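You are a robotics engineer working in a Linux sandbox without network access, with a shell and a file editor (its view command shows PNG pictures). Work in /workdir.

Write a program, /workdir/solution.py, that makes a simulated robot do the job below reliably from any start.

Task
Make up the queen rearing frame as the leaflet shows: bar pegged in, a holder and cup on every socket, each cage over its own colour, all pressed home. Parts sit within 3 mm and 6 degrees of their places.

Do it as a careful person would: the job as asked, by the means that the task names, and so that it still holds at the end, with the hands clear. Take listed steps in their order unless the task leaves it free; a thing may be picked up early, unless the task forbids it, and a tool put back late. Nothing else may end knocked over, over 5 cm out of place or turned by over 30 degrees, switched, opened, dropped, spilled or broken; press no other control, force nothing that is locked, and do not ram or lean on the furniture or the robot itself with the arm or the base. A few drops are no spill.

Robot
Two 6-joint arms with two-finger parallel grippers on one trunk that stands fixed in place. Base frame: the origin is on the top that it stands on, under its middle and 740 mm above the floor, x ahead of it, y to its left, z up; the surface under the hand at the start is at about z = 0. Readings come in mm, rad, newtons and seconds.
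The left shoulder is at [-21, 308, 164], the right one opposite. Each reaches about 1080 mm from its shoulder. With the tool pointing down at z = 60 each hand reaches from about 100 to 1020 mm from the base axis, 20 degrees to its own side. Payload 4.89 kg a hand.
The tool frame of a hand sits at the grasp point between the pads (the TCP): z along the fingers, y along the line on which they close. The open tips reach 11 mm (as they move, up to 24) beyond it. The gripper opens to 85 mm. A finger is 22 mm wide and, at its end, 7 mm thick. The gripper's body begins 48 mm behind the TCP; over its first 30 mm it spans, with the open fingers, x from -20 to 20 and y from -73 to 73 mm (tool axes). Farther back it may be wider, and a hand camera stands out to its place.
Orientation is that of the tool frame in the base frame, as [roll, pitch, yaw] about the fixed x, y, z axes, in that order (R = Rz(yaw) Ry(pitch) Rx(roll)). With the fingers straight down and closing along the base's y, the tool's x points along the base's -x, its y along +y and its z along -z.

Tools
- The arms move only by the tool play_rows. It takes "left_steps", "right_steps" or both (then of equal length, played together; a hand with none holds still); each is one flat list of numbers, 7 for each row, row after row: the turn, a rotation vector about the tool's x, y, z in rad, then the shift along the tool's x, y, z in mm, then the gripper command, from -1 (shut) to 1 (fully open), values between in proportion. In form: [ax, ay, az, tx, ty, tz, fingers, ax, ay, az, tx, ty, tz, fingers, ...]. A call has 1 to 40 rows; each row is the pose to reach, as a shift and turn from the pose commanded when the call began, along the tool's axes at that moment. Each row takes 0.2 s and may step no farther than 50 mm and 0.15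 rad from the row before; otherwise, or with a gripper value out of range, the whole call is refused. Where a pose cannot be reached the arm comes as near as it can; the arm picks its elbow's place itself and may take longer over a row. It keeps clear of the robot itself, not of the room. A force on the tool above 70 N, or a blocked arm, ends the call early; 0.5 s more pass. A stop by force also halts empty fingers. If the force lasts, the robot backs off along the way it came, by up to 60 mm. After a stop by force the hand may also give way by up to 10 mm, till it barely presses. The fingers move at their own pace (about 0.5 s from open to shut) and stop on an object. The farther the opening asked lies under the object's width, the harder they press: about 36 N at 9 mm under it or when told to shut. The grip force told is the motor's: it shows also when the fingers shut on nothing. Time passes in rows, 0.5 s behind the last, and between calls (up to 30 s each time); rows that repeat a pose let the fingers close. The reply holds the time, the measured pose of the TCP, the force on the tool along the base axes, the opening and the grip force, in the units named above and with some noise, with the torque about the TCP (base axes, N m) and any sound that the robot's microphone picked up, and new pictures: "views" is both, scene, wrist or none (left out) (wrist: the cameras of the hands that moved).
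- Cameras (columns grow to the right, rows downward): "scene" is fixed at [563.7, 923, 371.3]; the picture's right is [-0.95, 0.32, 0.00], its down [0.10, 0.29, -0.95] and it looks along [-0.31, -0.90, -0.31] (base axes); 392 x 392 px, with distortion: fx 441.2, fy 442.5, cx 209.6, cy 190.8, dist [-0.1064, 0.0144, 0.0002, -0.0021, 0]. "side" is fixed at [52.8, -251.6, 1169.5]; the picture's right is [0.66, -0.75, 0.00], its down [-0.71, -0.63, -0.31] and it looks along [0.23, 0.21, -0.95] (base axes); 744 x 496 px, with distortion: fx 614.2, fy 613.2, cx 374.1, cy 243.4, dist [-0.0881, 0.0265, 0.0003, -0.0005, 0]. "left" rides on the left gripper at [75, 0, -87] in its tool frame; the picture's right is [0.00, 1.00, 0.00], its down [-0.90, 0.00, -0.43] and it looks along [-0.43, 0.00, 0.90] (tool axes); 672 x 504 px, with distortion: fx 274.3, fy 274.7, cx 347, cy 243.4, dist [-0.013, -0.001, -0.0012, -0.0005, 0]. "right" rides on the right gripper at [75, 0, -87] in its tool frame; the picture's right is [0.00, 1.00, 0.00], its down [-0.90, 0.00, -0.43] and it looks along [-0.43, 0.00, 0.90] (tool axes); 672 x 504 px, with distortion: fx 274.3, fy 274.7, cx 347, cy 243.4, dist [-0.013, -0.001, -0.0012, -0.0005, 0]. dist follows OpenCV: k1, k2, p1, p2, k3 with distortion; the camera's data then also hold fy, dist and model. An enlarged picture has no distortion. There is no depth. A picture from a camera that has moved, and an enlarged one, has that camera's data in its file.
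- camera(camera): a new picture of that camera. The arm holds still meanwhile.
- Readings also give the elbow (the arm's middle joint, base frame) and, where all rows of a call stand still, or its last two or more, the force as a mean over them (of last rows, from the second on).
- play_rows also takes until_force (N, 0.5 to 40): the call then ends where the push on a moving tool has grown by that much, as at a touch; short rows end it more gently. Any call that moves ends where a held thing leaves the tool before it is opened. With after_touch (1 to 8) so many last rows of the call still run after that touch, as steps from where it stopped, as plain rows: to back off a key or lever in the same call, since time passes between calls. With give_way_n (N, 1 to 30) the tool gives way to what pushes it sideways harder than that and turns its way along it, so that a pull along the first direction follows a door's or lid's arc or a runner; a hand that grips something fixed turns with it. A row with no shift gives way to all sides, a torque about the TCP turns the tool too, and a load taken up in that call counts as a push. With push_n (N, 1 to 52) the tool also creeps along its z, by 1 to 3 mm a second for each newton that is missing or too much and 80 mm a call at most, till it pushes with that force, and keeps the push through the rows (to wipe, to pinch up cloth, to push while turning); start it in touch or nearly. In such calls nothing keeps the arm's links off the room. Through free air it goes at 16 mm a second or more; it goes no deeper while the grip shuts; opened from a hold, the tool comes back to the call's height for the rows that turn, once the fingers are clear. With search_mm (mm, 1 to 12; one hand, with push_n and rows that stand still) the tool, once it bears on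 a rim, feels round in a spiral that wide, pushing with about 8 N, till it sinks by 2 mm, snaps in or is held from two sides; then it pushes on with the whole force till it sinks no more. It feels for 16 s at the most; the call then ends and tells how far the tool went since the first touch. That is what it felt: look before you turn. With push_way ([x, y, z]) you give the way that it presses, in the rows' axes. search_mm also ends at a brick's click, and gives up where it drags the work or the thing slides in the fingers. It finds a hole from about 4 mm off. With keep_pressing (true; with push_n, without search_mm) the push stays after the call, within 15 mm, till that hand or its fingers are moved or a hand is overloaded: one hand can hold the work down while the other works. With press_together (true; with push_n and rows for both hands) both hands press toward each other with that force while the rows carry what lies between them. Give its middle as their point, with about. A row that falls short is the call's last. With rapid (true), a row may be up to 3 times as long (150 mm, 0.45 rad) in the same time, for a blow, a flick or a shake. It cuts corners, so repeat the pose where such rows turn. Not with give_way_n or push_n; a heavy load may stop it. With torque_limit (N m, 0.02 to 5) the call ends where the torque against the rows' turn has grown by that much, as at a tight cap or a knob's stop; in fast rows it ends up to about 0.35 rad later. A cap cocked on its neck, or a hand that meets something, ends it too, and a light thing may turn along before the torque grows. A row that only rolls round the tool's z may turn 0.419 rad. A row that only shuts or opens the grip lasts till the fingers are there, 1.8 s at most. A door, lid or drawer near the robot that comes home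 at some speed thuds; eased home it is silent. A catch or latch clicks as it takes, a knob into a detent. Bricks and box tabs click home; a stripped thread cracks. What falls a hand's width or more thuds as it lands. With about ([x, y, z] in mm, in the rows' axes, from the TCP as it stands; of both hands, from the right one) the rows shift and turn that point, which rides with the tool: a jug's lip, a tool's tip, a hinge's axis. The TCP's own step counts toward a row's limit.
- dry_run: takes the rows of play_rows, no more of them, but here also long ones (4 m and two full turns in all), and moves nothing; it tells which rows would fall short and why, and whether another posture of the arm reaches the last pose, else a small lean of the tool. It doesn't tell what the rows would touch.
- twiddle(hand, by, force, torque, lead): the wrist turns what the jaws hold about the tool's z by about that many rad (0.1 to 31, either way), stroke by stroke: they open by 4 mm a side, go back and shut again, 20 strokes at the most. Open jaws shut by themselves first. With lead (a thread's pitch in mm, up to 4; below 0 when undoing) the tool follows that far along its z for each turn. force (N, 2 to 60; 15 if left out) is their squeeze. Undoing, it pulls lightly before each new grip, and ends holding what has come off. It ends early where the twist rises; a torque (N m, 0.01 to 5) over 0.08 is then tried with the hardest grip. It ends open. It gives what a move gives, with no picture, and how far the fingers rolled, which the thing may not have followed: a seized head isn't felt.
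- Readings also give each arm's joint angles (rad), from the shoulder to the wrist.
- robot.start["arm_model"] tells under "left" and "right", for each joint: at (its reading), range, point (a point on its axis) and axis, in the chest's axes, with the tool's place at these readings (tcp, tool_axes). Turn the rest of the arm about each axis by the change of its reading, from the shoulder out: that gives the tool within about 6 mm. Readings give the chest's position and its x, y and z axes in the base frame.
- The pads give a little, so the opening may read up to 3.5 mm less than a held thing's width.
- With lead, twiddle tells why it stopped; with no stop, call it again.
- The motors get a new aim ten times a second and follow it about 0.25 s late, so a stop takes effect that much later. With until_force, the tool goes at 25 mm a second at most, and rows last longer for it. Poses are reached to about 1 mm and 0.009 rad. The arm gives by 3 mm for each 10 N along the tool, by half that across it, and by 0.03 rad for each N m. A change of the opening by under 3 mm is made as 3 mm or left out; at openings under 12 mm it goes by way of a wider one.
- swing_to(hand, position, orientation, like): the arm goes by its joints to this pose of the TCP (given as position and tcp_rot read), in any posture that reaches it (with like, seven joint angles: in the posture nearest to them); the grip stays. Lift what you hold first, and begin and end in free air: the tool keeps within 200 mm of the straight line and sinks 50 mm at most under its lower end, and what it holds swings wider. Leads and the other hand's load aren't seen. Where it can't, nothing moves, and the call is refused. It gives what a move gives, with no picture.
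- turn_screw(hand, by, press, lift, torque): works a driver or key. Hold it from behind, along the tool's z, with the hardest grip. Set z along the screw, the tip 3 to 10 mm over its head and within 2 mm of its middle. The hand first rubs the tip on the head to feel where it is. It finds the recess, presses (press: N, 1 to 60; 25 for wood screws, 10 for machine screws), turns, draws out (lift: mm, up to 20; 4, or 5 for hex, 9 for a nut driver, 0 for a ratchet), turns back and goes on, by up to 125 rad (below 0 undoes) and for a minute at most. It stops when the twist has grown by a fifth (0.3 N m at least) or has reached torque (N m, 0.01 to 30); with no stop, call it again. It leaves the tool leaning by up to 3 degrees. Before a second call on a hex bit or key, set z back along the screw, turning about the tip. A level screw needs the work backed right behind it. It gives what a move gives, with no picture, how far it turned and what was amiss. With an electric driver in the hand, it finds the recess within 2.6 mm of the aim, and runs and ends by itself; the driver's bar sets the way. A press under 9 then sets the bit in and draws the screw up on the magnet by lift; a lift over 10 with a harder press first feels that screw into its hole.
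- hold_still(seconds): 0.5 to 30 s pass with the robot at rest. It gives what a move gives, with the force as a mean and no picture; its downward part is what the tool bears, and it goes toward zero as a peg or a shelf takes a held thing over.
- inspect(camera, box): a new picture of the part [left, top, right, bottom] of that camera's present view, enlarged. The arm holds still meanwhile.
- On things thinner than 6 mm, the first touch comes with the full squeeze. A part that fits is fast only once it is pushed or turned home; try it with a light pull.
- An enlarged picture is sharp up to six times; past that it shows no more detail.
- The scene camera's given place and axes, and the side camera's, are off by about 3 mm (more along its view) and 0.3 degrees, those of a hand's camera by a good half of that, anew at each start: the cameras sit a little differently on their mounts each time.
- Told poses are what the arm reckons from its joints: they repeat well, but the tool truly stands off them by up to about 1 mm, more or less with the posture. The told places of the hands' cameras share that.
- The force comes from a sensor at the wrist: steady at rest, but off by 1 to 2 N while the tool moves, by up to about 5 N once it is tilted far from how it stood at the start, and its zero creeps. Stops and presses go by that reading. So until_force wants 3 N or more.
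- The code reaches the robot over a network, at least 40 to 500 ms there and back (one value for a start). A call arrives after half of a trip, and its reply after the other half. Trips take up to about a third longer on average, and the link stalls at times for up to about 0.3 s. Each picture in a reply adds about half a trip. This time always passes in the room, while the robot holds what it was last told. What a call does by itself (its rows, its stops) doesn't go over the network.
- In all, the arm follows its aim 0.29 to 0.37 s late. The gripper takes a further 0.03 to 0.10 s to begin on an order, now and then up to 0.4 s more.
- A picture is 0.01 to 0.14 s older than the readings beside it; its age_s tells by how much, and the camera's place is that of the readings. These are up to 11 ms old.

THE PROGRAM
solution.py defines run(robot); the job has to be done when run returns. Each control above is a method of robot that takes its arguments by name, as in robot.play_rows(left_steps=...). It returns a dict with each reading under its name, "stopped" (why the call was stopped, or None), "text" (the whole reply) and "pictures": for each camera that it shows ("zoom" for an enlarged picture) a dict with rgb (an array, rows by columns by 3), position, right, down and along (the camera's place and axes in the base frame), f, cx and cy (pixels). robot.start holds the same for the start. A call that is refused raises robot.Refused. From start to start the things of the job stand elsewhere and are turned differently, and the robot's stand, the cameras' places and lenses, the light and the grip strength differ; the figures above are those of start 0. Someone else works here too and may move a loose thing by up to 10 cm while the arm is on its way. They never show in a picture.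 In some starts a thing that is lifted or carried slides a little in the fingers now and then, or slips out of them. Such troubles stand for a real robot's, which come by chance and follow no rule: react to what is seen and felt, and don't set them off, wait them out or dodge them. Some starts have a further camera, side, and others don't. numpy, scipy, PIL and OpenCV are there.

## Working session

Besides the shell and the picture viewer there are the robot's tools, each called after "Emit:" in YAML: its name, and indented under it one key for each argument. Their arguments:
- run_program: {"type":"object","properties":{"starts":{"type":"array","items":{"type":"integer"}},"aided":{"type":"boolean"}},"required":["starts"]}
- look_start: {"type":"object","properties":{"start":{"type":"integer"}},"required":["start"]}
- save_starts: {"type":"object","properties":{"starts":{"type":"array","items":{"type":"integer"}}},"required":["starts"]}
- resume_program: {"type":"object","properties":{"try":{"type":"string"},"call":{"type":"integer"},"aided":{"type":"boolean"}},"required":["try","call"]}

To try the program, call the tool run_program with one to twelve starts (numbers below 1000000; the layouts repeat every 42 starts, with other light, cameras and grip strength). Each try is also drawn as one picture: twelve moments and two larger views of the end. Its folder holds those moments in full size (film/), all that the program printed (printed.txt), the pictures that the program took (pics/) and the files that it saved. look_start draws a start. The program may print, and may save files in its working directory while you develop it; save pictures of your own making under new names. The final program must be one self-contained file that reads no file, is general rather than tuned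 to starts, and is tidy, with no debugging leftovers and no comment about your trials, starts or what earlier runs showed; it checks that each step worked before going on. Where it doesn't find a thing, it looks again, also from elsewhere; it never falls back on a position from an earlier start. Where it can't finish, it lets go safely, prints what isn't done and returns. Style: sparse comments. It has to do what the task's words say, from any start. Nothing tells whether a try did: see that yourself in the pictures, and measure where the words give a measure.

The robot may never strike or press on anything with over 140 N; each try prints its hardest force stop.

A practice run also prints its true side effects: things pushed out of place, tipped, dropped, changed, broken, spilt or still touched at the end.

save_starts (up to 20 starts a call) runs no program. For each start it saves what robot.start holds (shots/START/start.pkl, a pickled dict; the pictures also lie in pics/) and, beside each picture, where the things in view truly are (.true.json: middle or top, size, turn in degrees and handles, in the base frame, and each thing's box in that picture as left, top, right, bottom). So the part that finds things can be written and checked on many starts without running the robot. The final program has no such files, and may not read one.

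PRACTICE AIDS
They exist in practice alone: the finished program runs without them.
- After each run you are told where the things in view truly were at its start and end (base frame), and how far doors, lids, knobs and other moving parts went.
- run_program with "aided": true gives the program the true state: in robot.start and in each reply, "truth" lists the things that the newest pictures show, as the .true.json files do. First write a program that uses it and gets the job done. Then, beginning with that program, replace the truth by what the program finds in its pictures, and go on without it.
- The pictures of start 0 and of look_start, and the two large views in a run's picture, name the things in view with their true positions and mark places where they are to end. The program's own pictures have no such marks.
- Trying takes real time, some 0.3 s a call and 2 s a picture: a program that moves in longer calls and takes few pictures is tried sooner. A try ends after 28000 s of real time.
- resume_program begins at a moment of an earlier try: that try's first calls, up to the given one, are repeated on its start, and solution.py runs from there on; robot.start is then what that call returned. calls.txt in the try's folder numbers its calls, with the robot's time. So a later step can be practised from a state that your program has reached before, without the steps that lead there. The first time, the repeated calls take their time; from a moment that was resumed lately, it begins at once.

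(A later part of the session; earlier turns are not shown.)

```bash
cd /workdir && cat src/30_vision.py src/35_chart.py src/40_kinematics.py
```

```text
class View:
    """One picture with its camera. tool is the hand's pose then, and mount corrects the camera's place on it."""

    def __init__(self, picture, tool=np.eye(4), mount=np.eye(4), blinds=(), robot=()):
        self.f, self.centre = picture["f"], vec(picture["cx"], picture["cy"])
        self.rgb, self.tool, self.blinds, self.robot = picture["rgb"], tool, list(blinds), robot
        if "dist" in picture:
            ideal = np.array([[self.f, 0, self.centre[0]], [0, self.f, self.centre[1]], [0, 0, 1]])
            lens = ideal.copy()
            lens[1, 1] = picture.get("fy", self.f)
            self.rgb = cv2.undistort(self.rgb, lens, np.array(picture["dist"], float), None, ideal)
        self.told = pose(picture["position"], axes_along(picture["along"], picture["down"]))
        self.size = vec(self.rgb.shape[1], self.rgb.shape[0])
        self.remount(mount)

    def tones(self):
        return cv2.GaussianBlur((self.rgb.astype("f4") / 255) ** 0.6, (0, 0), 0.9)

    def remount(self, mount):
        self.camera = self.tool @ mount @ inverse(self.tool) @ self.told
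        self.eye, self.axes = self.camera[:3, 3], self.camera[:3, :3]

    def project(self, points):
        local = (points - self.eye) @ self.axes
        depth = np.maximum(local[..., 2], 1.0)
        return self.centre + self.f * local[..., :2] / depth[..., None], depth

    def on_level(self, pixel, z):
        ray = self.axes @ vec(*(np.asarray(pixel) - self.centre) / self.f, 1)
        return self.eye + ray * (z - self.eye[2]) / ray[2]

    def shows(self, points, margin=3):
        pixels, depth = self.project(points)
        seen = (depth > 20) & (pixels > margin).all(1) & (pixels < self.size - 1 - margin).all(1)
        for shape, T in self.blinds:
            back = inverse(T)
            seen[seen] = ~shape.hides(carry(back, points[seen]), carry(back, self.eye))
        return seen

    def edges(self, shape, T):
        points, tangents = shape.edges(carry(inverse(T), self.eye))
        points, tangents = carry(T, points), tangents @ T[:3, :3].T
        seen = self.shows(points)
        points, tangents = points[seen], tangents[seen]
        pixels, depth = self.project(points)
        along = self.project(points + 0.1 * tangents)[0] - pixels
        length = norm(along, axis=1)
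        keep = length * depth > 0.025 * self.f
        along = along[keep] / length[keep, None]
        return points[keep], pixels[keep], along[:, ::-1] * (1, -1), depth[keep]

    def nearest_edges(self, pixels, normals, reach):
        """For each pixel, the way along its normal to the likeliest edge, and that edge's strength (0 to 1)."""
        steps = np.arange(-np.ceil(2 * reach) - 2, np.ceil(2 * reach) + 3)
        grid = pixels[:, None] + steps[:, None] * normals[:, None]
        profile = 0
        for aside in (-2, 0, 2):
            at = (grid + aside * normals[:, None, ::-1] * (1, -1)).astype("f4")
            profile = profile + cv2.remap(self.tones, at, None, cv2.INTER_LINEAR, borderMode=cv2.BORDER_REPLICATE)
        slope = norm(profile[:, 2:] - profile[:, :-2], axis=2) / 3
        left, middle, right = slope[:, :-2], slope[:, 1:-1], slope[:, 2:]
        offsets = steps[2:-2] + 0.5 * (left - right) / np.minimum(left - 2 * middle + right, -1e-6)
        strength = np.where((middle >= left) & (middle > right), middle ** 2 / (middle ** 2 + 0.05 ** 2), 0)
        best = np.arange(len(pixels)), (strength * np.exp(-0.5 * (steps[2:-2] / reach) ** 2)).argmax(1)
        return np.where(strength[best] > 0, offsets[best], 0), strength[best]


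def edge_terms(shape, T, view, reach):
    """Edge points, how a shift of each moves it across its edge (px per mm), the offsets (px) and their weights."""
    points, pixels, normals, depth = view.edges(shape, T)
    if not len(points):
        return points, points, np.zeros(0), np.zeros(0)
    offsets, strength = view.nearest_edges(pixels, normals, reach)
    inward = -((pixels - view.centre) * normals).sum(1)
    gains = np.column_stack([view.f * normals, inward]) @ view.axes.T / depth[:, None]
    return points, gains, offsets, strength / (1 + (offsets / (0.6 * reach)) ** 2) ** 2


def fit_edges(shape, T, views, slack, start=2.0, prior=None, pivot=None):
    """Moves pose T until the shape's edges lie on those of the pictures.

    slack holds the moves to allow, one per row: a shift and a turn about pivot, each as large as is likely.
    start is how far off the edges may be at first (mm). Gives the pose and the share of edges that were found.
    """
    prior = T if prior is None else prior
    pivot = shape.points.mean(0) if pivot is None else pivot
    to_moves = np.linalg.pinv(slack.T)
    for reach in np.r_[np.geomspace(start, min(start, 0.2), 7), 0.15, 0.15]:
        centre = carry(T, pivot)
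        gone = to_moves @ np.r_[centre - carry(prior, pivot), rotvec(T[:3, :3] @ prior[:3, :3].T)]
        H, g = np.eye(len(slack)), -gone
        for view in views:
            scale = view.f / norm(centre - view.eye)
            points, gains, offsets, weights = edge_terms(shape, T, view, max(1.5, reach * scale))
            J = np.hstack([gains, np.cross(points - centre, gains)]) @ slack.T
            weights = weights / max(2.0, 0.7 * reach * scale) ** 2
            H, g = H + J.T @ (weights[:, None] * J), g + J.T @ (weights * offsets)
        move = np.linalg.solve(H, g) @ slack
        T = shifted(turned(T, move[3:], centre), move[:3])
    return T, edge_share(shape, T, views)


def edge_share(shape, T, views):
    found = []
    for view in views:
        _, pixels, normals, depth = view.edges(shape, T)
        if len(pixels):
            offsets, strength = view.nearest_edges(pixels, normals, 2.0)
            found.append(strength * np.exp(-0.5 * (offsets / np.maximum(1.2, 0.17 * view.f / depth)) ** 2))
    return np.concatenate(found).mean() if sum(map(len, found)) > 25 else 0.0


def slack_of(shifts, turns):
    return np.array([np.r_[v, 0, 0, 0] for v in shifts] + [np.r_[0, 0, 0, v] for v in turns])


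def calibrate(shape, T, views, mount):
    """Finds a hand camera's true place on its hand, from pictures of a thing that stands level on the table."""
    stiffness = 1 / np.r_[20, 20, 0.3, 0.002, 0.002, 0.1, 1.5, 1.5, 2.5, [0.003] * 3] ** 2
    for reach in np.r_[np.geomspace(5, 0.3, 12), 0.3]:
        for view in views:
            view.remount(mount)
        gone = np.r_[0, 0, T[2, 3], swing(Z, T[:3, 2]), mount[:3, 3], rotvec(mount)]
        H, g = np.diag(stiffness), -stiffness * gone
        for view in views:
            scale = view.f / norm(T[:3, 3] - view.eye)
            points, gains, offsets, weights = edge_terms(shape, T, view, max(1.5, reach * scale))
            R, hand = view.tool[:3, :3], view.tool[:3, 3]
            J = np.hstack([gains, np.cross(points - T[:3, 3], gains), -gains @ R, -np.cross(points - hand, gains) @ R])
            weights = weights * 30 / max(weights.sum(), 30) / max(2.0, 0.4 * reach * scale) ** 2
            H, g = H + J.T @ (weights[:, None] * J), g + J.T @ (weights * offsets)
        move = np.linalg.solve(H, g)
        T = shifted(turned(T, move[3:6], T[:3, 3]), move[:3])
        mount = pose(move[6:9], turn(move[9:])) @ mount
    return (T, mount), edge_share(shape, T, views)


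class Chart:
    """A level grid over the table, seen from above; rows run along x and columns along y."""

    def __init__(self, low, high, cell):
        self.low, self.cell = vec(*low), cell
        self.shape = tuple(((vec(*high) - self.low) / cell).astype(int) + 1)

    def place(self, index, z=0.0):
        return vec(*(self.low + self.cell * vec(*index)), z)

    def offsets(self, origin):
        """The cells' x as a column and their y as a row, measured from origin."""
        x, y = (np.float32(self.low[i] - origin[i]) + self.cell * np.arange(self.shape[i], dtype="f4") for i in (0, 1))
        return x[:, None], y[None]

    def footprint(self, hulls):
        mask = np.zeros(self.shape, "u1")
        for hull in hulls:
            cv2.fillConvexPoly(mask, cv2.convexHull(((hull[:, 1::-1] - self.low[::-1]) * 8 / self.cell).astype("i4")), 1, shift=3)
        return mask > 0

    def warp(self, view, image, z):
        lens = np.array([[view.f, 0, view.centre[0]], [0, view.f, view.centre[1]], [0, 0, 1]])
        H = lens @ view.axes.T @ np.column_stack([self.cell * Y, self.cell * X, vec(*self.low, z) - view.eye])
        blur = 0.4 * self.cell * view.f / max(view.eye[2] - z, 50)
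        image = cv2.GaussianBlur(image, (0, 0), blur) if blur > 0.6 else image
        warped = cv2.warpPerspective(image, H, self.shape[::-1], flags=cv2.INTER_LINEAR | cv2.WARP_INVERSE_MAP)
        x, y = self.offsets(view.eye)
        warped[x * view.axes[0, 2] + y * view.axes[1, 2] + (z - view.eye[2]) * view.axes[2, 2] < 20] = 0
        return warped

    def weight(self, view, mask, z):
        """How much a picture counts in each cell: most where it looks straight down, and nothing outside the mask."""
        x, y = self.offsets(view.eye)
        steep = 1 / (1 + (x * x + y * y) / float(view.eye[2] - z) ** 2)
        return steep ** 7 * float(view.f / view.eye[2]) ** 2 * (self.warp(view, mask.astype("f4"), z) > 0.98)

    def match(self, layers, marks, yaws, count=1):
        """The level poses at which marks (layer, weight, x, y) gather the highest score."""
        pad = int(max(np.hypot(x, y) for _, _, x, y in marks) / self.cell) + 1
        padded = {k: np.pad(cv2.GaussianBlur(layers[k], (0, 0), 1.0), pad) for k in {mark[0] for mark in marks}}
        found = []
        for yaw in yaws:
            R, score = turn(yaw * Z), np.zeros(self.shape, "f4")
            for layer, weight, x, y in marks:
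                i, j = pad + np.rint(R[:2, :2] @ (x, y) / self.cell).astype(int)
                score += weight * padded[layer][i:i + self.shape[0], j:j + self.shape[1]]
            found.append((score.max(), pose(self.place(np.unravel_index(score.argmax(), self.shape)), R)))
        return [T for _, T in sorted(found, key=lambda f: -f[0])[:count]]


def outline(view, hulls, grow=0):
    """The pixels that these convex bodies cover."""
    mask = np.zeros(view.rgb.shape[:2], "u1")
    for hull in hulls:
        depth = (hull - view.eye) @ view.axes[:, 2] - 5
        front, back = depth > 0, depth <= 0
        share = (depth[front, None] / (depth[front, None] - depth[back]))[..., None]
        cut = hull[front, None] + share * (hull[back] - hull[front, None])
        pixels = view.project(np.vstack([hull[front], cut.reshape(-1, 3)]))[0]
        if len(pixels) > 2:
            cv2.fillConvexPoly(mask, cv2.convexHull((pixels * 8).astype("i4")), 1, shift=3)
    return cv2.dilate(mask, np.ones((2 * grow + 1,) * 2)) > 0


def hulls_of(shape, T):
    return [carry(T, hull) for hull in shape.hulls]


def best_of(fits):
    return max(fits, key=lambda fit: fit[1])


def ramp(value, low, high):
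    return np.clip((value - low) / (high - low), 0, 1)


def blended(layers, weights):
    return sum(layer * weight for layer, weight in zip(layers, weights)) / (sum(weights) + 1e-12)


def tints(rgb, seen, level, cell):
    """How well each cell matches each colour, judged against the grey of the table and the mats round it."""
    rgb = rgb.astype("f4") + 2
    ground = (rgb / level[..., None])[seen][::5]
    for _ in range(2):
        grey = np.median(ground, 0)
        off = np.ptp(ground / grey, axis=1) / (ground / grey).max(1)
        ground = ground[off <= max(0.15, np.percentile(off, 30))]
    hue, saturation, value = cv2.split(cv2.cvtColor(rgb / grey, cv2.COLOR_RGB2HSV))
    hue = (hue + 60) % 360 - 60
    step = max(1, round(4 / cell))
    shade, known = (100 * value / level)[::step, ::step], seen[::step, ::step].astype("f4")
    filled = cv2.GaussianBlur(shade * known, (0, 0), 8) / (cv2.GaussianBlur(known, (0, 0), 8) + 1e-9)
    usual = cv2.medianBlur(np.where(known, shade, filled).clip(1, 255).astype("u1"), 21)
    contrast = value * 100 / cv2.resize(usual, value.shape[::-1])

    def band(low, high, least):
        return ramp(hue, low - 3, low + 3) * ramp(-hue, -high - 3, 3 - high) * ramp(saturation, least - 0.06, least + 0.06)

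    lit = ramp(value, 0.08, 0.2)
    pale = ramp(contrast, 1.15, 1.4) * ramp(-saturation, -0.6, -0.5)
    layers = {"blue": band(205, 255, 0.42) * lit, "green": band(80, 165, 0.33) * lit, "red": band(-25, 9, 0.42) * lit,
              "orange": band(8, 34, 0.36) * lit, "yellow": band(38, 68, 0.5) * lit, "white": pale,
              "cream": np.maximum(pale, band(27, 62, 0.22) * ramp(-saturation, -0.7, -0.6) * ramp(value, 0.4, 0.6)),
              "bright": np.log(contrast).clip(-0.5, 0.5)}
    return {name: layer * seen for name, layer in layers.items()}
DOWN = np.diag([-1.0, 1.0, -1.0])
MIRROR = np.diag([1.0, -1.0, 1.0, 1.0])
UPPER_ARM, FOREARM, WRIST_ASIDE, WRIST_AHEAD, WRIST_TO_TCP = 425.0, 392.2, 134.0, 100.0, 242.0
JOINTS = [0, 1, 3, 4, 5, 6]


def tip_reach(width):
    return 24.0 - 57.15 + np.sqrt(57.15 ** 2 - (width / 2 - 5.3) ** 2)


def grid(xs, ys, zs, radius):
    return np.array([(*p, radius) for p in itertools.product(xs, ys, zs)], float)


def rod(a, b, radius, pitch=25.0):
    n = int(norm(np.subtract(b, a)) / pitch) + 2
    return np.column_stack([np.linspace(a, b, n), np.full(n, radius)])


@functools.lru_cache(200)
def finger_balls(width):
    """Points on both fingers in the tool frame, each with the room that it needs."""
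    y, tip = width / 2, tip_reach(width)
    across = np.linspace(-11, 11, 7)
    finger = np.vstack([
        grid(across, (y, y + 3.5, y + 7), (tip,), 0),
        grid(across[::2], (y, y + 7), tip - vec(3.5, 7, 11, 15, 20, 26, 32, 38), 0),
        grid((-7.5, 0, 7.5), (y + 13,), tip - vec(7, 13, 20, 28, 36), 0.5),
        grid((-9, 9), (y + 8, y + 17, y + 26), (tip - 48,), 9),
        *[rod((x, y + 26, tip - 50), (x, 57 + y / 7, -74 - y / 4), 10, 12) for x in (-8, 8)]])
    return np.vstack([finger, finger * (1, -1, 1, 1)])


BODY_BALLS = np.vstack([
    grid((0,), (-24, 0, 24), (-66, -86), 25),
    grid((-24, 24), (-14, 14), (-108,), 18), grid((0,), (-24, 24), (-108,), 22),
    rod((0, 0, -130), (0, 0, -255), 46),
    grid((-47,), (-8, 8), (-91, -104, -118), 16),
    grid((80,), (-5, 5), (-103,), 26), rod((45, 0, -120), (65, 0, -110), 14, 10)])


def hand_shape(width):
    """What of a hand can hide things from its own camera."""
    s, y, tip = Shape(1.0), width / 2, tip_reach(width)
    s.box((-19, -44, -100), (19, 44, -45))
    for side in (1, -1):
        s.box((-11.5, side * (y - 0.2), tip - 39), (11.5, side * (y + 8), tip + 0.5))
        s.box((-9, side * y, tip - 39), (9, side * (y + 14), tip - 6))
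        s.box((-17, side * (y + 1), tip - 56), (17, side * (y + 34), tip - 38))
        s.box((-20.5, side * min(y + 1, 4), -95), (20.5, side * 76, tip - 52))
    return s


class Limb:
    """An arm's geometry. The right arm is worked out as the left one's mirror image."""

    def __init__(self, model, chest):
        foot = vec(*model["point"][0]) + chest
        self.mirror = np.eye(4) if foot[1] > 0 else MIRROR
        self.shoulder = carry(self.mirror, foot)
        self.low, self.high = np.array(model["range"])[JOINTS].T

    def within_limits(self, q, margin=0.06):
        return bool((q > self.low + margin).all() and (q < self.high - margin).all())

    def _chain(self, q):
        ahead = heading(-q[0])
        side, pitch = vec(-ahead[1], ahead[0], 0), q[1] + q[2] - q[3]
        elbow = self.shoulder + UPPER_ARM * (np.sin(q[1]) * ahead + np.cos(q[1]) * Z)
        wrist = elbow + FOREARM * (np.sin(q[1] + q[2]) * ahead + np.cos(q[1] + q[2]) * Z)
        return side, elbow, wrist, np.cos(pitch) * ahead - np.sin(pitch) * Z, pitch

    def tool(self, q):
        side, _, wrist, link, pitch = self._chain(q)
        R = turn(-q[0] * Z) @ turn(pitch * Y) @ turn((q[4] - np.pi / 2) * X) @ turn(q[5] * Z) @ DOWN
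        return self.mirror @ pose(wrist - WRIST_ASIDE * side + WRIST_AHEAD * link + WRIST_TO_TCP * R[:, 2], R) @ self.mirror

    def joints(self, T):
        """The elbow-up posture for a tool pose, or None."""
        T = self.mirror @ T @ self.mirror
        d = T[:3, 3] - WRIST_TO_TCP * T[:3, 2] - self.shoulder
        out = np.hypot(d[0], d[1])
        if out < WRIST_ASIDE + 30:
            return None
        azimuth = bearing(d) + np.arcsin(WRIST_ASIDE / out)
        M = turn(-azimuth * Z) @ T[:3, :3] @ DOWN
        lean, pitch = np.arcsin(np.clip(-M[1, 2], -1, 1)), np.arctan2(M[0, 2], M[2, 2])
        r, z = np.sqrt(out ** 2 - WRIST_ASIDE ** 2) - WRIST_AHEAD * np.cos(pitch), d[2] + WRIST_AHEAD * np.sin(pitch)
        bend = (r * r + z * z - UPPER_ARM ** 2 - FOREARM ** 2) / (2 * UPPER_ARM * FOREARM)
        if not -1 < bend < 0.96 or abs(lean) > 1.2 or r < 20:
            return None
        elbow = np.arccos(bend)
        lift = np.arctan2(r, z) - np.arctan2(FOREARM * np.sin(elbow), UPPER_ARM + FOREARM * np.cos(elbow))
        q = vec(-azimuth, lift, elbow, lift + elbow - pitch, lean + np.pi / 2, np.arctan2(M[1, 0], M[1, 1]))
        return q if self.within_limits(q) else None

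    def balls(self, q):
        """Balls that cover the shoulder with the upper arm, the forearm, and the wrist."""
        side, elbow, wrist, link, _ = self._chain(q)
        hub, cross = self.shoulder, wrist - WRIST_ASIDE * side
        parts = ([rod(hub * (1, 1, 0), hub * (1, 1, 0.1), 77), rod(hub * (1, 1, 0.3), hub + 10 * Z, 63),
                  rod(hub, hub - 155 * side, 64), rod(hub - 138 * side, elbow - 138 * side, 52, 35),
                  rod(elbow - 155 * side, elbow, 64)],
                 [rod(elbow - 7 * side, wrist - 7 * side, 44, 35)],
                 [rod(wrist + 12 * side, cross, 46), rod(cross - 20 * link, cross + WRIST_AHEAD * link, 46)])
        return [np.vstack(p) @ self.mirror for p in parts]


def placed(T, balls):
    return np.column_stack([carry(T, balls[:, :3]), balls[:, 3]])


def gap(a, b):
    return (norm(a[:, None, :3] - b[:, :3], axis=2) - a[:, 3:] - b[:, 3]).min()


class Obstacles:
    """Boxes and cylinders, each given as its pose, its half sizes and whether it is round about its z."""

    def __init__(self, solids):
        self.centres = np.array([T[:3, 3] for T, _, _ in solids])
        self.axes = np.array([T[:3, :3] for T, _, _ in solids])
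        self.halves = np.array([half for _, half, _ in solids], float)
        self.round = np.array([is_round for _, _, is_round in solids])

    def distances(self, points, which):
        local = np.abs((points - self.centres[which, None]) @ self.axes[which])
        is_round, halves = self.round[which], self.halves[which, None]
        local[is_round, :, 0] = np.hypot(local[is_round, :, 0], local[is_round, :, 1])
        local -= halves
        local[is_round, :, 1] = -1e3
        return norm(local.clip(0), axis=2) + local.max(2).clip(None, 0)

    def rooms(self, balls, shifts, enough):
        """The room left round the balls at each of these shifts."""
        points = (balls[:, :3] + shifts[:, None]).reshape(-1, 3)
        middle = (points.min(0) + points.max(0)) / 2
        span = norm(points - middle, axis=1).max() + balls[:, 3].max()
        near = np.flatnonzero(self.distances(middle[None], np.arange(len(self.round)))[:, 0] < span + enough)
        if not len(near):
            return np.full(len(shifts), enough)
        return (self.distances(points, near).min(0).reshape(len(shifts), -1) - balls[:, 3]).min(1).clip(None, enough)

    def room(self, balls, enough=30.0):
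        return self.rooms(balls, np.zeros((1, 3)), enough)[0]


def block(T, low, high):
    return T @ pose(np.add(low, high) / 2), np.subtract(high, low) / 2, False


def drum(T, radius, z0, z1, at=(0, 0)):
    return T @ pose((*at, (z0 + z1) / 2)), vec(radius, radius, (z1 - z0) / 2), True
```

```bash
cd /workdir && cat src/45_scene.py src/47_closeup.py
```

```text
LENGTH = {"peg": 59.0, "holder": 21.0, "cup": 17.0, "cage": 68.0}
RADIUS = {"peg": 7.0, "holder": 8.0, "cup": 6.0, "cage": 11.8}
# What a patch of each colour may be, and the least area that it has then.
TINTS = {"blue": (["cage"], 350), "green": (["cage"], 350), "red": (["cage"], 350), "yellow": (["cage"], 350),
         "orange": (["cup", "peg"], 35), "white": (["holder", "cage"], 70)}
# Each part on a socket: the height of its lower end over the bar's underside, and how far it goes in.
STACK = ("holder", 15.2, 6.8), ("cup", 29.2, 7.0), ("cage", 15.0, 31.3)
GRAZE = 0.7  # fingers may come this much nearer to the table and the mats than to other things
TRUNK = [drum(np.eye(4), 55, 0, 90), block(np.eye(4), (-130, -45, 30), (93, 45, 107)),
         block(pose((0, 0, 60), turn(-0.25 * Y)), (-50, -45, 0), (50, 45, 900))]


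class Seat:
    """A part's place on the frame. The part comes in from the way out, and meets its mate at depth from home."""

    def __init__(self, kind, name, T, out, depth, colour=None, needs=None):
        self.kind, self.name, self.T, self.out, self.depth = kind, name, T, out, depth
        self.colour, self.needs, self.part = colour, needs, None


def make_seats():
    """All places, in the leaflet's order."""
    bar = Seat("bar", "the bar", pose((0, 0, SLOT_FLOOR)), Z, POST_TOP - SLOT_FLOOR)
    pegs = [Seat("peg", f"the peg at the {name} end", pose((x, 41 - FRAME_HALF, HOLE_Z), axes_along(-Y, X)), -Y, 41, needs=bar)
            for name, x in (("white", -HOLE_X), ("blue", HOLE_X))]
    seats, under = [bar] + pegs, [bar] * len(SOCKETS)
    for kind, z, depth in STACK:
        under = [Seat(kind, f"the {kind} on {colour}", pose((x, 0, SLOT_FLOOR + z)), Z, depth, colour if kind == "cage" else None, below)
                 for colour, x, below in zip(COLOURS, SOCKETS, under)]
        seats += under
    return seats


class Part:
    """A loose or a fitted part. seat is None until it has been put in its place."""

    def __init__(self, kind, T, colour=None):
        self.kind, self.T, self.colour, self.shape = kind, T, colour, SHAPES[kind]
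        self.seat, self.troubles = None, 0

    def __str__(self):
        return f"{self.colour} cage" if self.colour else self.kind

    @property
    def middle(self):
        return carry(self.T, (0, 0, LENGTH.get(self.kind, 22) / 2))

    def solids(self):
        return solids_of(self.shape, self.T)

    def balls(self):
        if self.kind == "bar":
            return rod((-122, 0, 9), (122, 0, 9), 14, 15)
        return rod((0, 0, RADIUS[self.kind] / 2), (0, 0, LENGTH[self.kind] - RADIUS[self.kind] / 2), RADIUS[self.kind], 6)


class Patch:
    """A patch of colour on the table that has not been made out yet."""

    def __init__(self, tint, points):
        self.tint, self.points, self.middle, self.looks = tint, points, points.mean(0), 0

    def solids(self):
        cells = np.unique(np.rint(self.points[:, :2] / 10), axis=0) * 10
        return [drum(np.eye(4), 8, 0, 26 if self.tint in ("orange", "white") else 33, at) for at in cells]


def solids_of(shape, T):
    return [block(T, *box) for box in shape.boxes] + [drum(T, *barrel) for barrel in shape.barrels]


def ball_hull(ball):
    return ball[:3] + ball[3] * 1.1 * np.array([unit(vec(*p)) for p in itertools.product((-1, 0, 1), repeat=3) if any(p)])


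class Scene:
    """What is known to stand where."""

    def __init__(self):
        self.bench = self.frame = None
        self.parts, self.patches, self.seats = [], [], make_seats()

    def move_frame(self, T):
        self.frame = T
        for seat in self.seats:
            if seat.part:
                seat.part.T = T @ seat.T

    def assembly(self, frame_edges=True):
        """The frame with what stands on it, as one shape."""
        shape = Shape(1.0)
        shape.mount(FRAME, (0, 0, 0), frame_edges)
        for seat in self.seats:
            if seat.part and seat.kind != "peg":
                shape.mount(seat.part.shape, seat.T[:3, 3])
        return shape

    def loose(self):
        return [part for part in self.parts if part.seat is None]

    def obstacles(self, without=()):
        solids = TRUNK + [block(np.eye(4), (-2000, -2000, -200), (2000, 2000, -GRAZE))]
        if self.bench is None:
            return Obstacles(solids + [block(np.eye(4), (0, -800, 0), (900, 800, 90)), block(np.eye(4), (540, -400, 0), (900, 400, 240))])
        solids += solids_of(BENCH, shifted(self.bench, -GRAZE * Z)) + solids_of(BOARD, self.bench @ LEAFLET)
        solids += [drum(self.bench, radius, 0, top, (x, y)) for x, y, radius, top in FIXTURES]
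        solids += [block(self.bench, (11, y - 8, 0), (17, y + 8, 12.5)) for y in PEG_RESTS]
        solids += [block(self.bench, (165, -212, 0), (330, 212, 4)), block(self.bench, (300, -212, 0), (330, 212, 240))]
        if self.frame is not None:
            solids += solids_of(FRAME, self.frame)
        return Obstacles(solids + [s for thing in self.parts + self.patches if thing not in without for s in thing.solids()])

    def level(self, point):
        """The height of the table or the mat at a point."""
        x, y, _ = np.abs(carry(inverse(self.bench), point))
        return MAT_TOP if x < MAT_HALF[0] and abs(y - MATS[0]) < MAT_HALF[1] else 0.0

    def fixed(self):
        return [(BOARD, self.bench @ LEAFLET)] + ([] if self.frame is None else [(FRAME, self.frame)])

    def ground(self, view):
        """The pixels that show the table and what is on it, and not the robot, the leaflet or the room."""
        hulls = [h for blind in view.blinds for h in hulls_of(*blind)]
        hulls += [ball_hull(b) for b in view.robot if norm(b[:3] - view.eye) > b[3] + 25]
        if self.bench is None:
            return ~outline(view, hulls, 4)
        top = [(x, y, 0) for x in (TABLE[0][0] + 4, TABLE[1][0] - 4) for y in (TABLE[0][1] + 4, TABLE[1][1] - 4)]
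        wedge = [(x, y, z) for x, z in ((157, 0), (312, 270), (335, 0)) for y in (-213, 213)]
        return outline(view, [carry(self.bench, top)]) & ~outline(view, hulls + [carry(self.bench, wedge)], 3)

    def layers(self, chart, view, z, known=()):
        """The colour layers of a picture, and the mask of its pixels that show neither the robot nor known things."""
        ground = self.ground(view)
        seen = chart.warp(view, ground.astype("f4"), z) > 0.98
        if seen.sum() < 100:
            return None, ground
        level = np.where(chart.footprint(hulls_of(BENCH, self.bench)), np.float32(0.74), np.float32(1))
        layers = tints(chart.warp(view, view.rgb, z), seen, level, chart.cell)
        return layers, ground & ~outline(view, [hull for thing in known for hull in hulls_of(*thing)], 3)

    def find_bench(self, views):
        chart, self.bench, layers = Chart((-100, -800), (850, 800), 4.0), None, []
        for view in views:
            shade = np.log(view.rgb.mean(2, dtype="f4") + 8)
            contrast = shade - cv2.GaussianBlur(shade, (0, 0), 20 * view.f / view.eye[2])
            layers.append(chart.warp(view, contrast.clip(-0.15, 0.15), MAT_TOP))
        layer = blended(layers, [chart.weight(view, self.ground(view), MAT_TOP) for view in views])
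        marks = [(0, -sign, 160 - 8 * sign, y) for y in range(-200, 201, 40) for sign in (1, -1)]
        for y, sign, side, step in itertools.product(MATS, (1, -1), (1, -1), range(-120, 121, 30)):
            marks += [(0, sign, side * (MAT_HALF[0] + 7 * sign), y + step), (0, sign, step, y + side * (MAT_HALF[1] + 7 * sign))]
        self.bench = chart.match([layer], marks, np.arange(-0.3, 0.31, 0.02))[0]
        return self.fit_bench(views)

    def fit_bench(self, views):
        slack = slack_of([10 * X, 10 * Y], [0.02 * Z])
        starts = [shifted(self.bench, by) for by in (0 * X, 4 * X, -4 * X, 4 * Y, -4 * Y)]
        T, _ = best_of(fit_edges(STUDS, T, views, slack, 4.0) for T in starts)
        self.bench, share = fit_edges(BENCH, T, views, slack, 1.0)
        return share


class Overview:
    """The table seen from above, pieced together from several pictures."""

    def __init__(self, scene, views):
        self.scene, self.views, self.z = scene, views, 14.0
        self.corners = carry(scene.bench, [(*corner, 0) for corner in TABLE])[:, :2]

    def mosaic(self, cell, known=()):
        chart, sums, total = Chart(*self.corners, cell), {}, 1e-3
        for view in self.views:
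            layers, mask = self.scene.layers(chart, view, self.z, known)
            if layers:
                weight = chart.weight(view, mask, self.z)
                sums, total = {name: sums.get(name, 0) + layer * weight for name, layer in layers.items()}, total + weight
        return chart, {name: layer / total for name, layer in sums.items()}

    def coarse(self):
        return self.mosaic(2.5)

    def showing(self, T, count=6):
        """The pictures that show this place best."""
        views = [view for view in self.views if view.shows(T[None, :3, 3], 20).all()]
        return sorted(views, key=lambda view: norm(view.eye - T[:3, 3]) ** 3 / view.f)[:count]

    def find_frame(self):
        chart, layers = self.coarse
        marks = [("bright", -3.0, x, y) for x in (-115, -95, 95, 115) for y in (-52, -38, 38, 52)]
        for x in range(-130, 131, 20):
            marks += [("cream", 1.0, x, -13), ("cream", 1.0, x, 13), ("cream", -0.7, x, -36), ("cream", -0.7, x, 36)]
        guess = chart.match(layers, marks, np.arange(0, np.pi, 0.04))[0]
        views, slack = self.showing(guess), slack_of([10 * X, 10 * Y], [0.05 * Z])
        starts = [guess @ pose(by) for by in (0 * X, 6 * X, -6 * X, 5 * Y, -5 * Y)]
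        return best_of(fit_edges(FRAME, T, views, slack, 5.0) for T in starts)

    def find_bar(self):
        chart, layers = self.coarse
        marks = [("cream", 1.0, x, 0) for x in (-125, -114, -66, -22, 22, 66, 118)] + [("orange", 0.5, x, 0) for x in SOCKETS]
        marks += [(colour, 2.0, x + step, 0) for colour, x in zip(COLOURS[:4], SOCKETS) for step in (-14, 14)]
        marks += [("cream", -1.0, x, y) for x in (-66, -22, 22, 66) for y in (-17, 17)]
        marks += [(colour, -2.0, x, 0) for colour, x in zip(COLOURS[:4], SOCKETS)]
        guess = chart.match(layers, marks, np.arange(0, 2 * np.pi, 0.04))[0]
        views, slack = self.showing(guess), slack_of(8 * np.eye(3), 0.1 * np.eye(3))
        starts = [guess @ pose((x, 0, z)) for x in (-4, 0, 4) for z in (0, MAT_TOP)]
        return best_of(fit_edges(BAR, T, views, slack, 4.0) for T in starts)

    def patches(self):
        """The patches of colour that no known thing accounts for."""
        known = [(part.shape, part.T) for part in self.scene.parts] + [(FRAME, self.scene.frame)]
        chart, layers = self.mosaic(1.5, known)
        found, taken = [], np.zeros(chart.shape, bool)
        for tint, (_, least) in TINTS.items():
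            labels, _ = ndimage.label(ndimage.binary_closing((layers[tint] > 0.4) & ~taken, iterations=2))
            for i, box in enumerate(ndimage.find_objects(labels)):
                cells = np.argwhere(labels[box] == i + 1) + (box[0].start, box[1].start)
                if len(cells) * chart.cell ** 2 > least:
                    found.append(Patch(tint, np.array([chart.place(cell, self.z) for cell in cells])))
                    taken |= ndimage.binary_dilation(labels == i + 1)
        return found
def resting_poses(kind):
    """The ways that a part may lie or stand, with its middle over the origin and its lowest point at z = 0."""
    tilts = {"peg": (90, 72), "holder": (0, 50, 70, 90, 112, 180), "cup": (0, 70, 90, 180), "cage": (0, 79, 90, 101, 180)}[kind]
    points = np.vstack(SHAPES[kind].hulls)
    for tilt in np.radians(tilts):
        for yaw in np.linspace(0, 2 * np.pi, 36 if LENGTH[kind] > 30 else 20, endpoint=False) if np.sin(tilt) > 0.1 else [0]:
            R = turn(yaw * Z) @ turn(tilt * Y)
            yield pose(-R[:, 2] * (1, 1, 0) * LENGTH[kind] / 2 - (points @ R[2]).min() * Z, R)


def ends(kind, T):
    return carry(T, [(0, 0, 0), (0, 0, LENGTH[kind])])


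def part_slack(kind, T, shift, angle):
    turns = [angle * T[:3, 0], angle * T[:3, 1]] + ([angle * T[:3, 2]] if kind in ("peg", "bar") else [])
    return slack_of(np.eye(3) * shift, turns)


def fit_part(kind, T, views, start=1.5, shift=(3, 3, 2), angle=0.15):
    return fit_edges(SHAPES[kind], T, views, part_slack(kind, T, shift, angle), start)


class Closeup:
    """Pictures of one spot, in which small parts are made out by their colour and their edges."""

    def __init__(self, scene, views, point, span=150, without=()):
        self.scene, self.z = scene, scene.level(point) + 9.0
        self.chart = Chart(point[:2] - span / 2, point[:2] + span / 2, 0.7)
        known = scene.fixed() + [(part.shape, part.T) for part in scene.parts if part not in without]
        self.views, self.layers, self.open = [], [], []
        for view in views:
            layers, mask = scene.layers(self.chart, view, self.z, known)
            if layers:
                self.views.append(view)
                self.layers.append(layers)
                self.open.append(self.chart.warp(view, mask.astype("f4"), self.z) > 0.98)

    def shadow(self, view, shape, T):
        hulls = [hull - view.eye for hull in hulls_of(shape, T)]
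        return self.chart.footprint([view.eye + hull * (self.z - view.eye[2]) / hull[:, 2:] for hull in hulls])

    def evidence(self, kind, tint):
        """For each picture, how much each cell speaks for such a part (1) or against it (-1)."""
        size = 7 if kind == "cage" else 3
        tint = "cream" if kind == "holder" else tint
        return [(2 * cv2.morphologyEx(layers[tint], cv2.MORPH_CLOSE, np.ones((size, size))) - 1) * shown
                for layers, shown in zip(self.layers, self.open)]

    def cover(self, kind, T, evidence):
        """The evidence inside a part's outline: its mean, and its sum in mm2 for each picture."""
        cells = np.concatenate([e[self.shadow(view, SHAPES[kind], T)] for view, e in zip(self.views, evidence)])
        return cells.sum() / max(len(cells), 1), cells.sum() * self.chart.cell ** 2 / len(evidence)

    def guesses(self, kind, evidence, near, within):
        x, y = self.chart.offsets(near)
        allowed, guesses = np.hypot(x, y) < within, []
        centre = np.array(self.chart.shape) // 2
        for level in {self.scene.level(near + (within + 8) * step) for step in (0 * X, X, -X, Y, -Y)}:
            for rest in resting_poses(kind):
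                T, score = shifted(rest, self.chart.place(centre, level)), 0
                for view, e in zip(self.views, evidence):
                    shadow = self.shadow(view, SHAPES[kind], T)
                    cells = np.vstack([np.argwhere(shadow), centre])
                    (i, j), (k, m) = cells.min(0), cells.max(0) + 1
                    anchor = int(centre[1] - j), int(centre[0] - i)
                    score = score + cv2.filter2D(e, -1, shadow[i:k, j:m].astype("f4"), anchor=anchor, borderType=cv2.BORDER_CONSTANT)
                best = np.unravel_index(np.where(allowed, score, -1e9).argmax(), score.shape)
                guesses.append((score[best], shifted(rest, self.chart.place(best, level))))
        return sorted(guesses, key=lambda guess: -guess[0])

    def make_out(self, kind, tint, near, within):
        """The likeliest pose of such a part near this point, with the share of its edges found and its cover."""
        evidence = self.evidence(kind, tint)
        guesses, starts = self.guesses(kind, evidence, near, within), []
        for score, T in guesses:
            if score > 0.6 * guesses[0][0] > 0 and len(starts) < 10 and all(
                    norm(ends(kind, T) - ends(kind, S), axis=1).max() > 5 for S in starts):
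                starts.append(T)
        fits = [(None, 0.0, 0.0, 0.0)]
        for T in starts:
            T, share = fit_part(kind, T, self.views, 2.0)
            fits.append((T, share, *self.cover(kind, T, evidence)))
        return max(fits, key=lambda fit: fit[1] * np.sqrt(max(fit[3], 0)))
```

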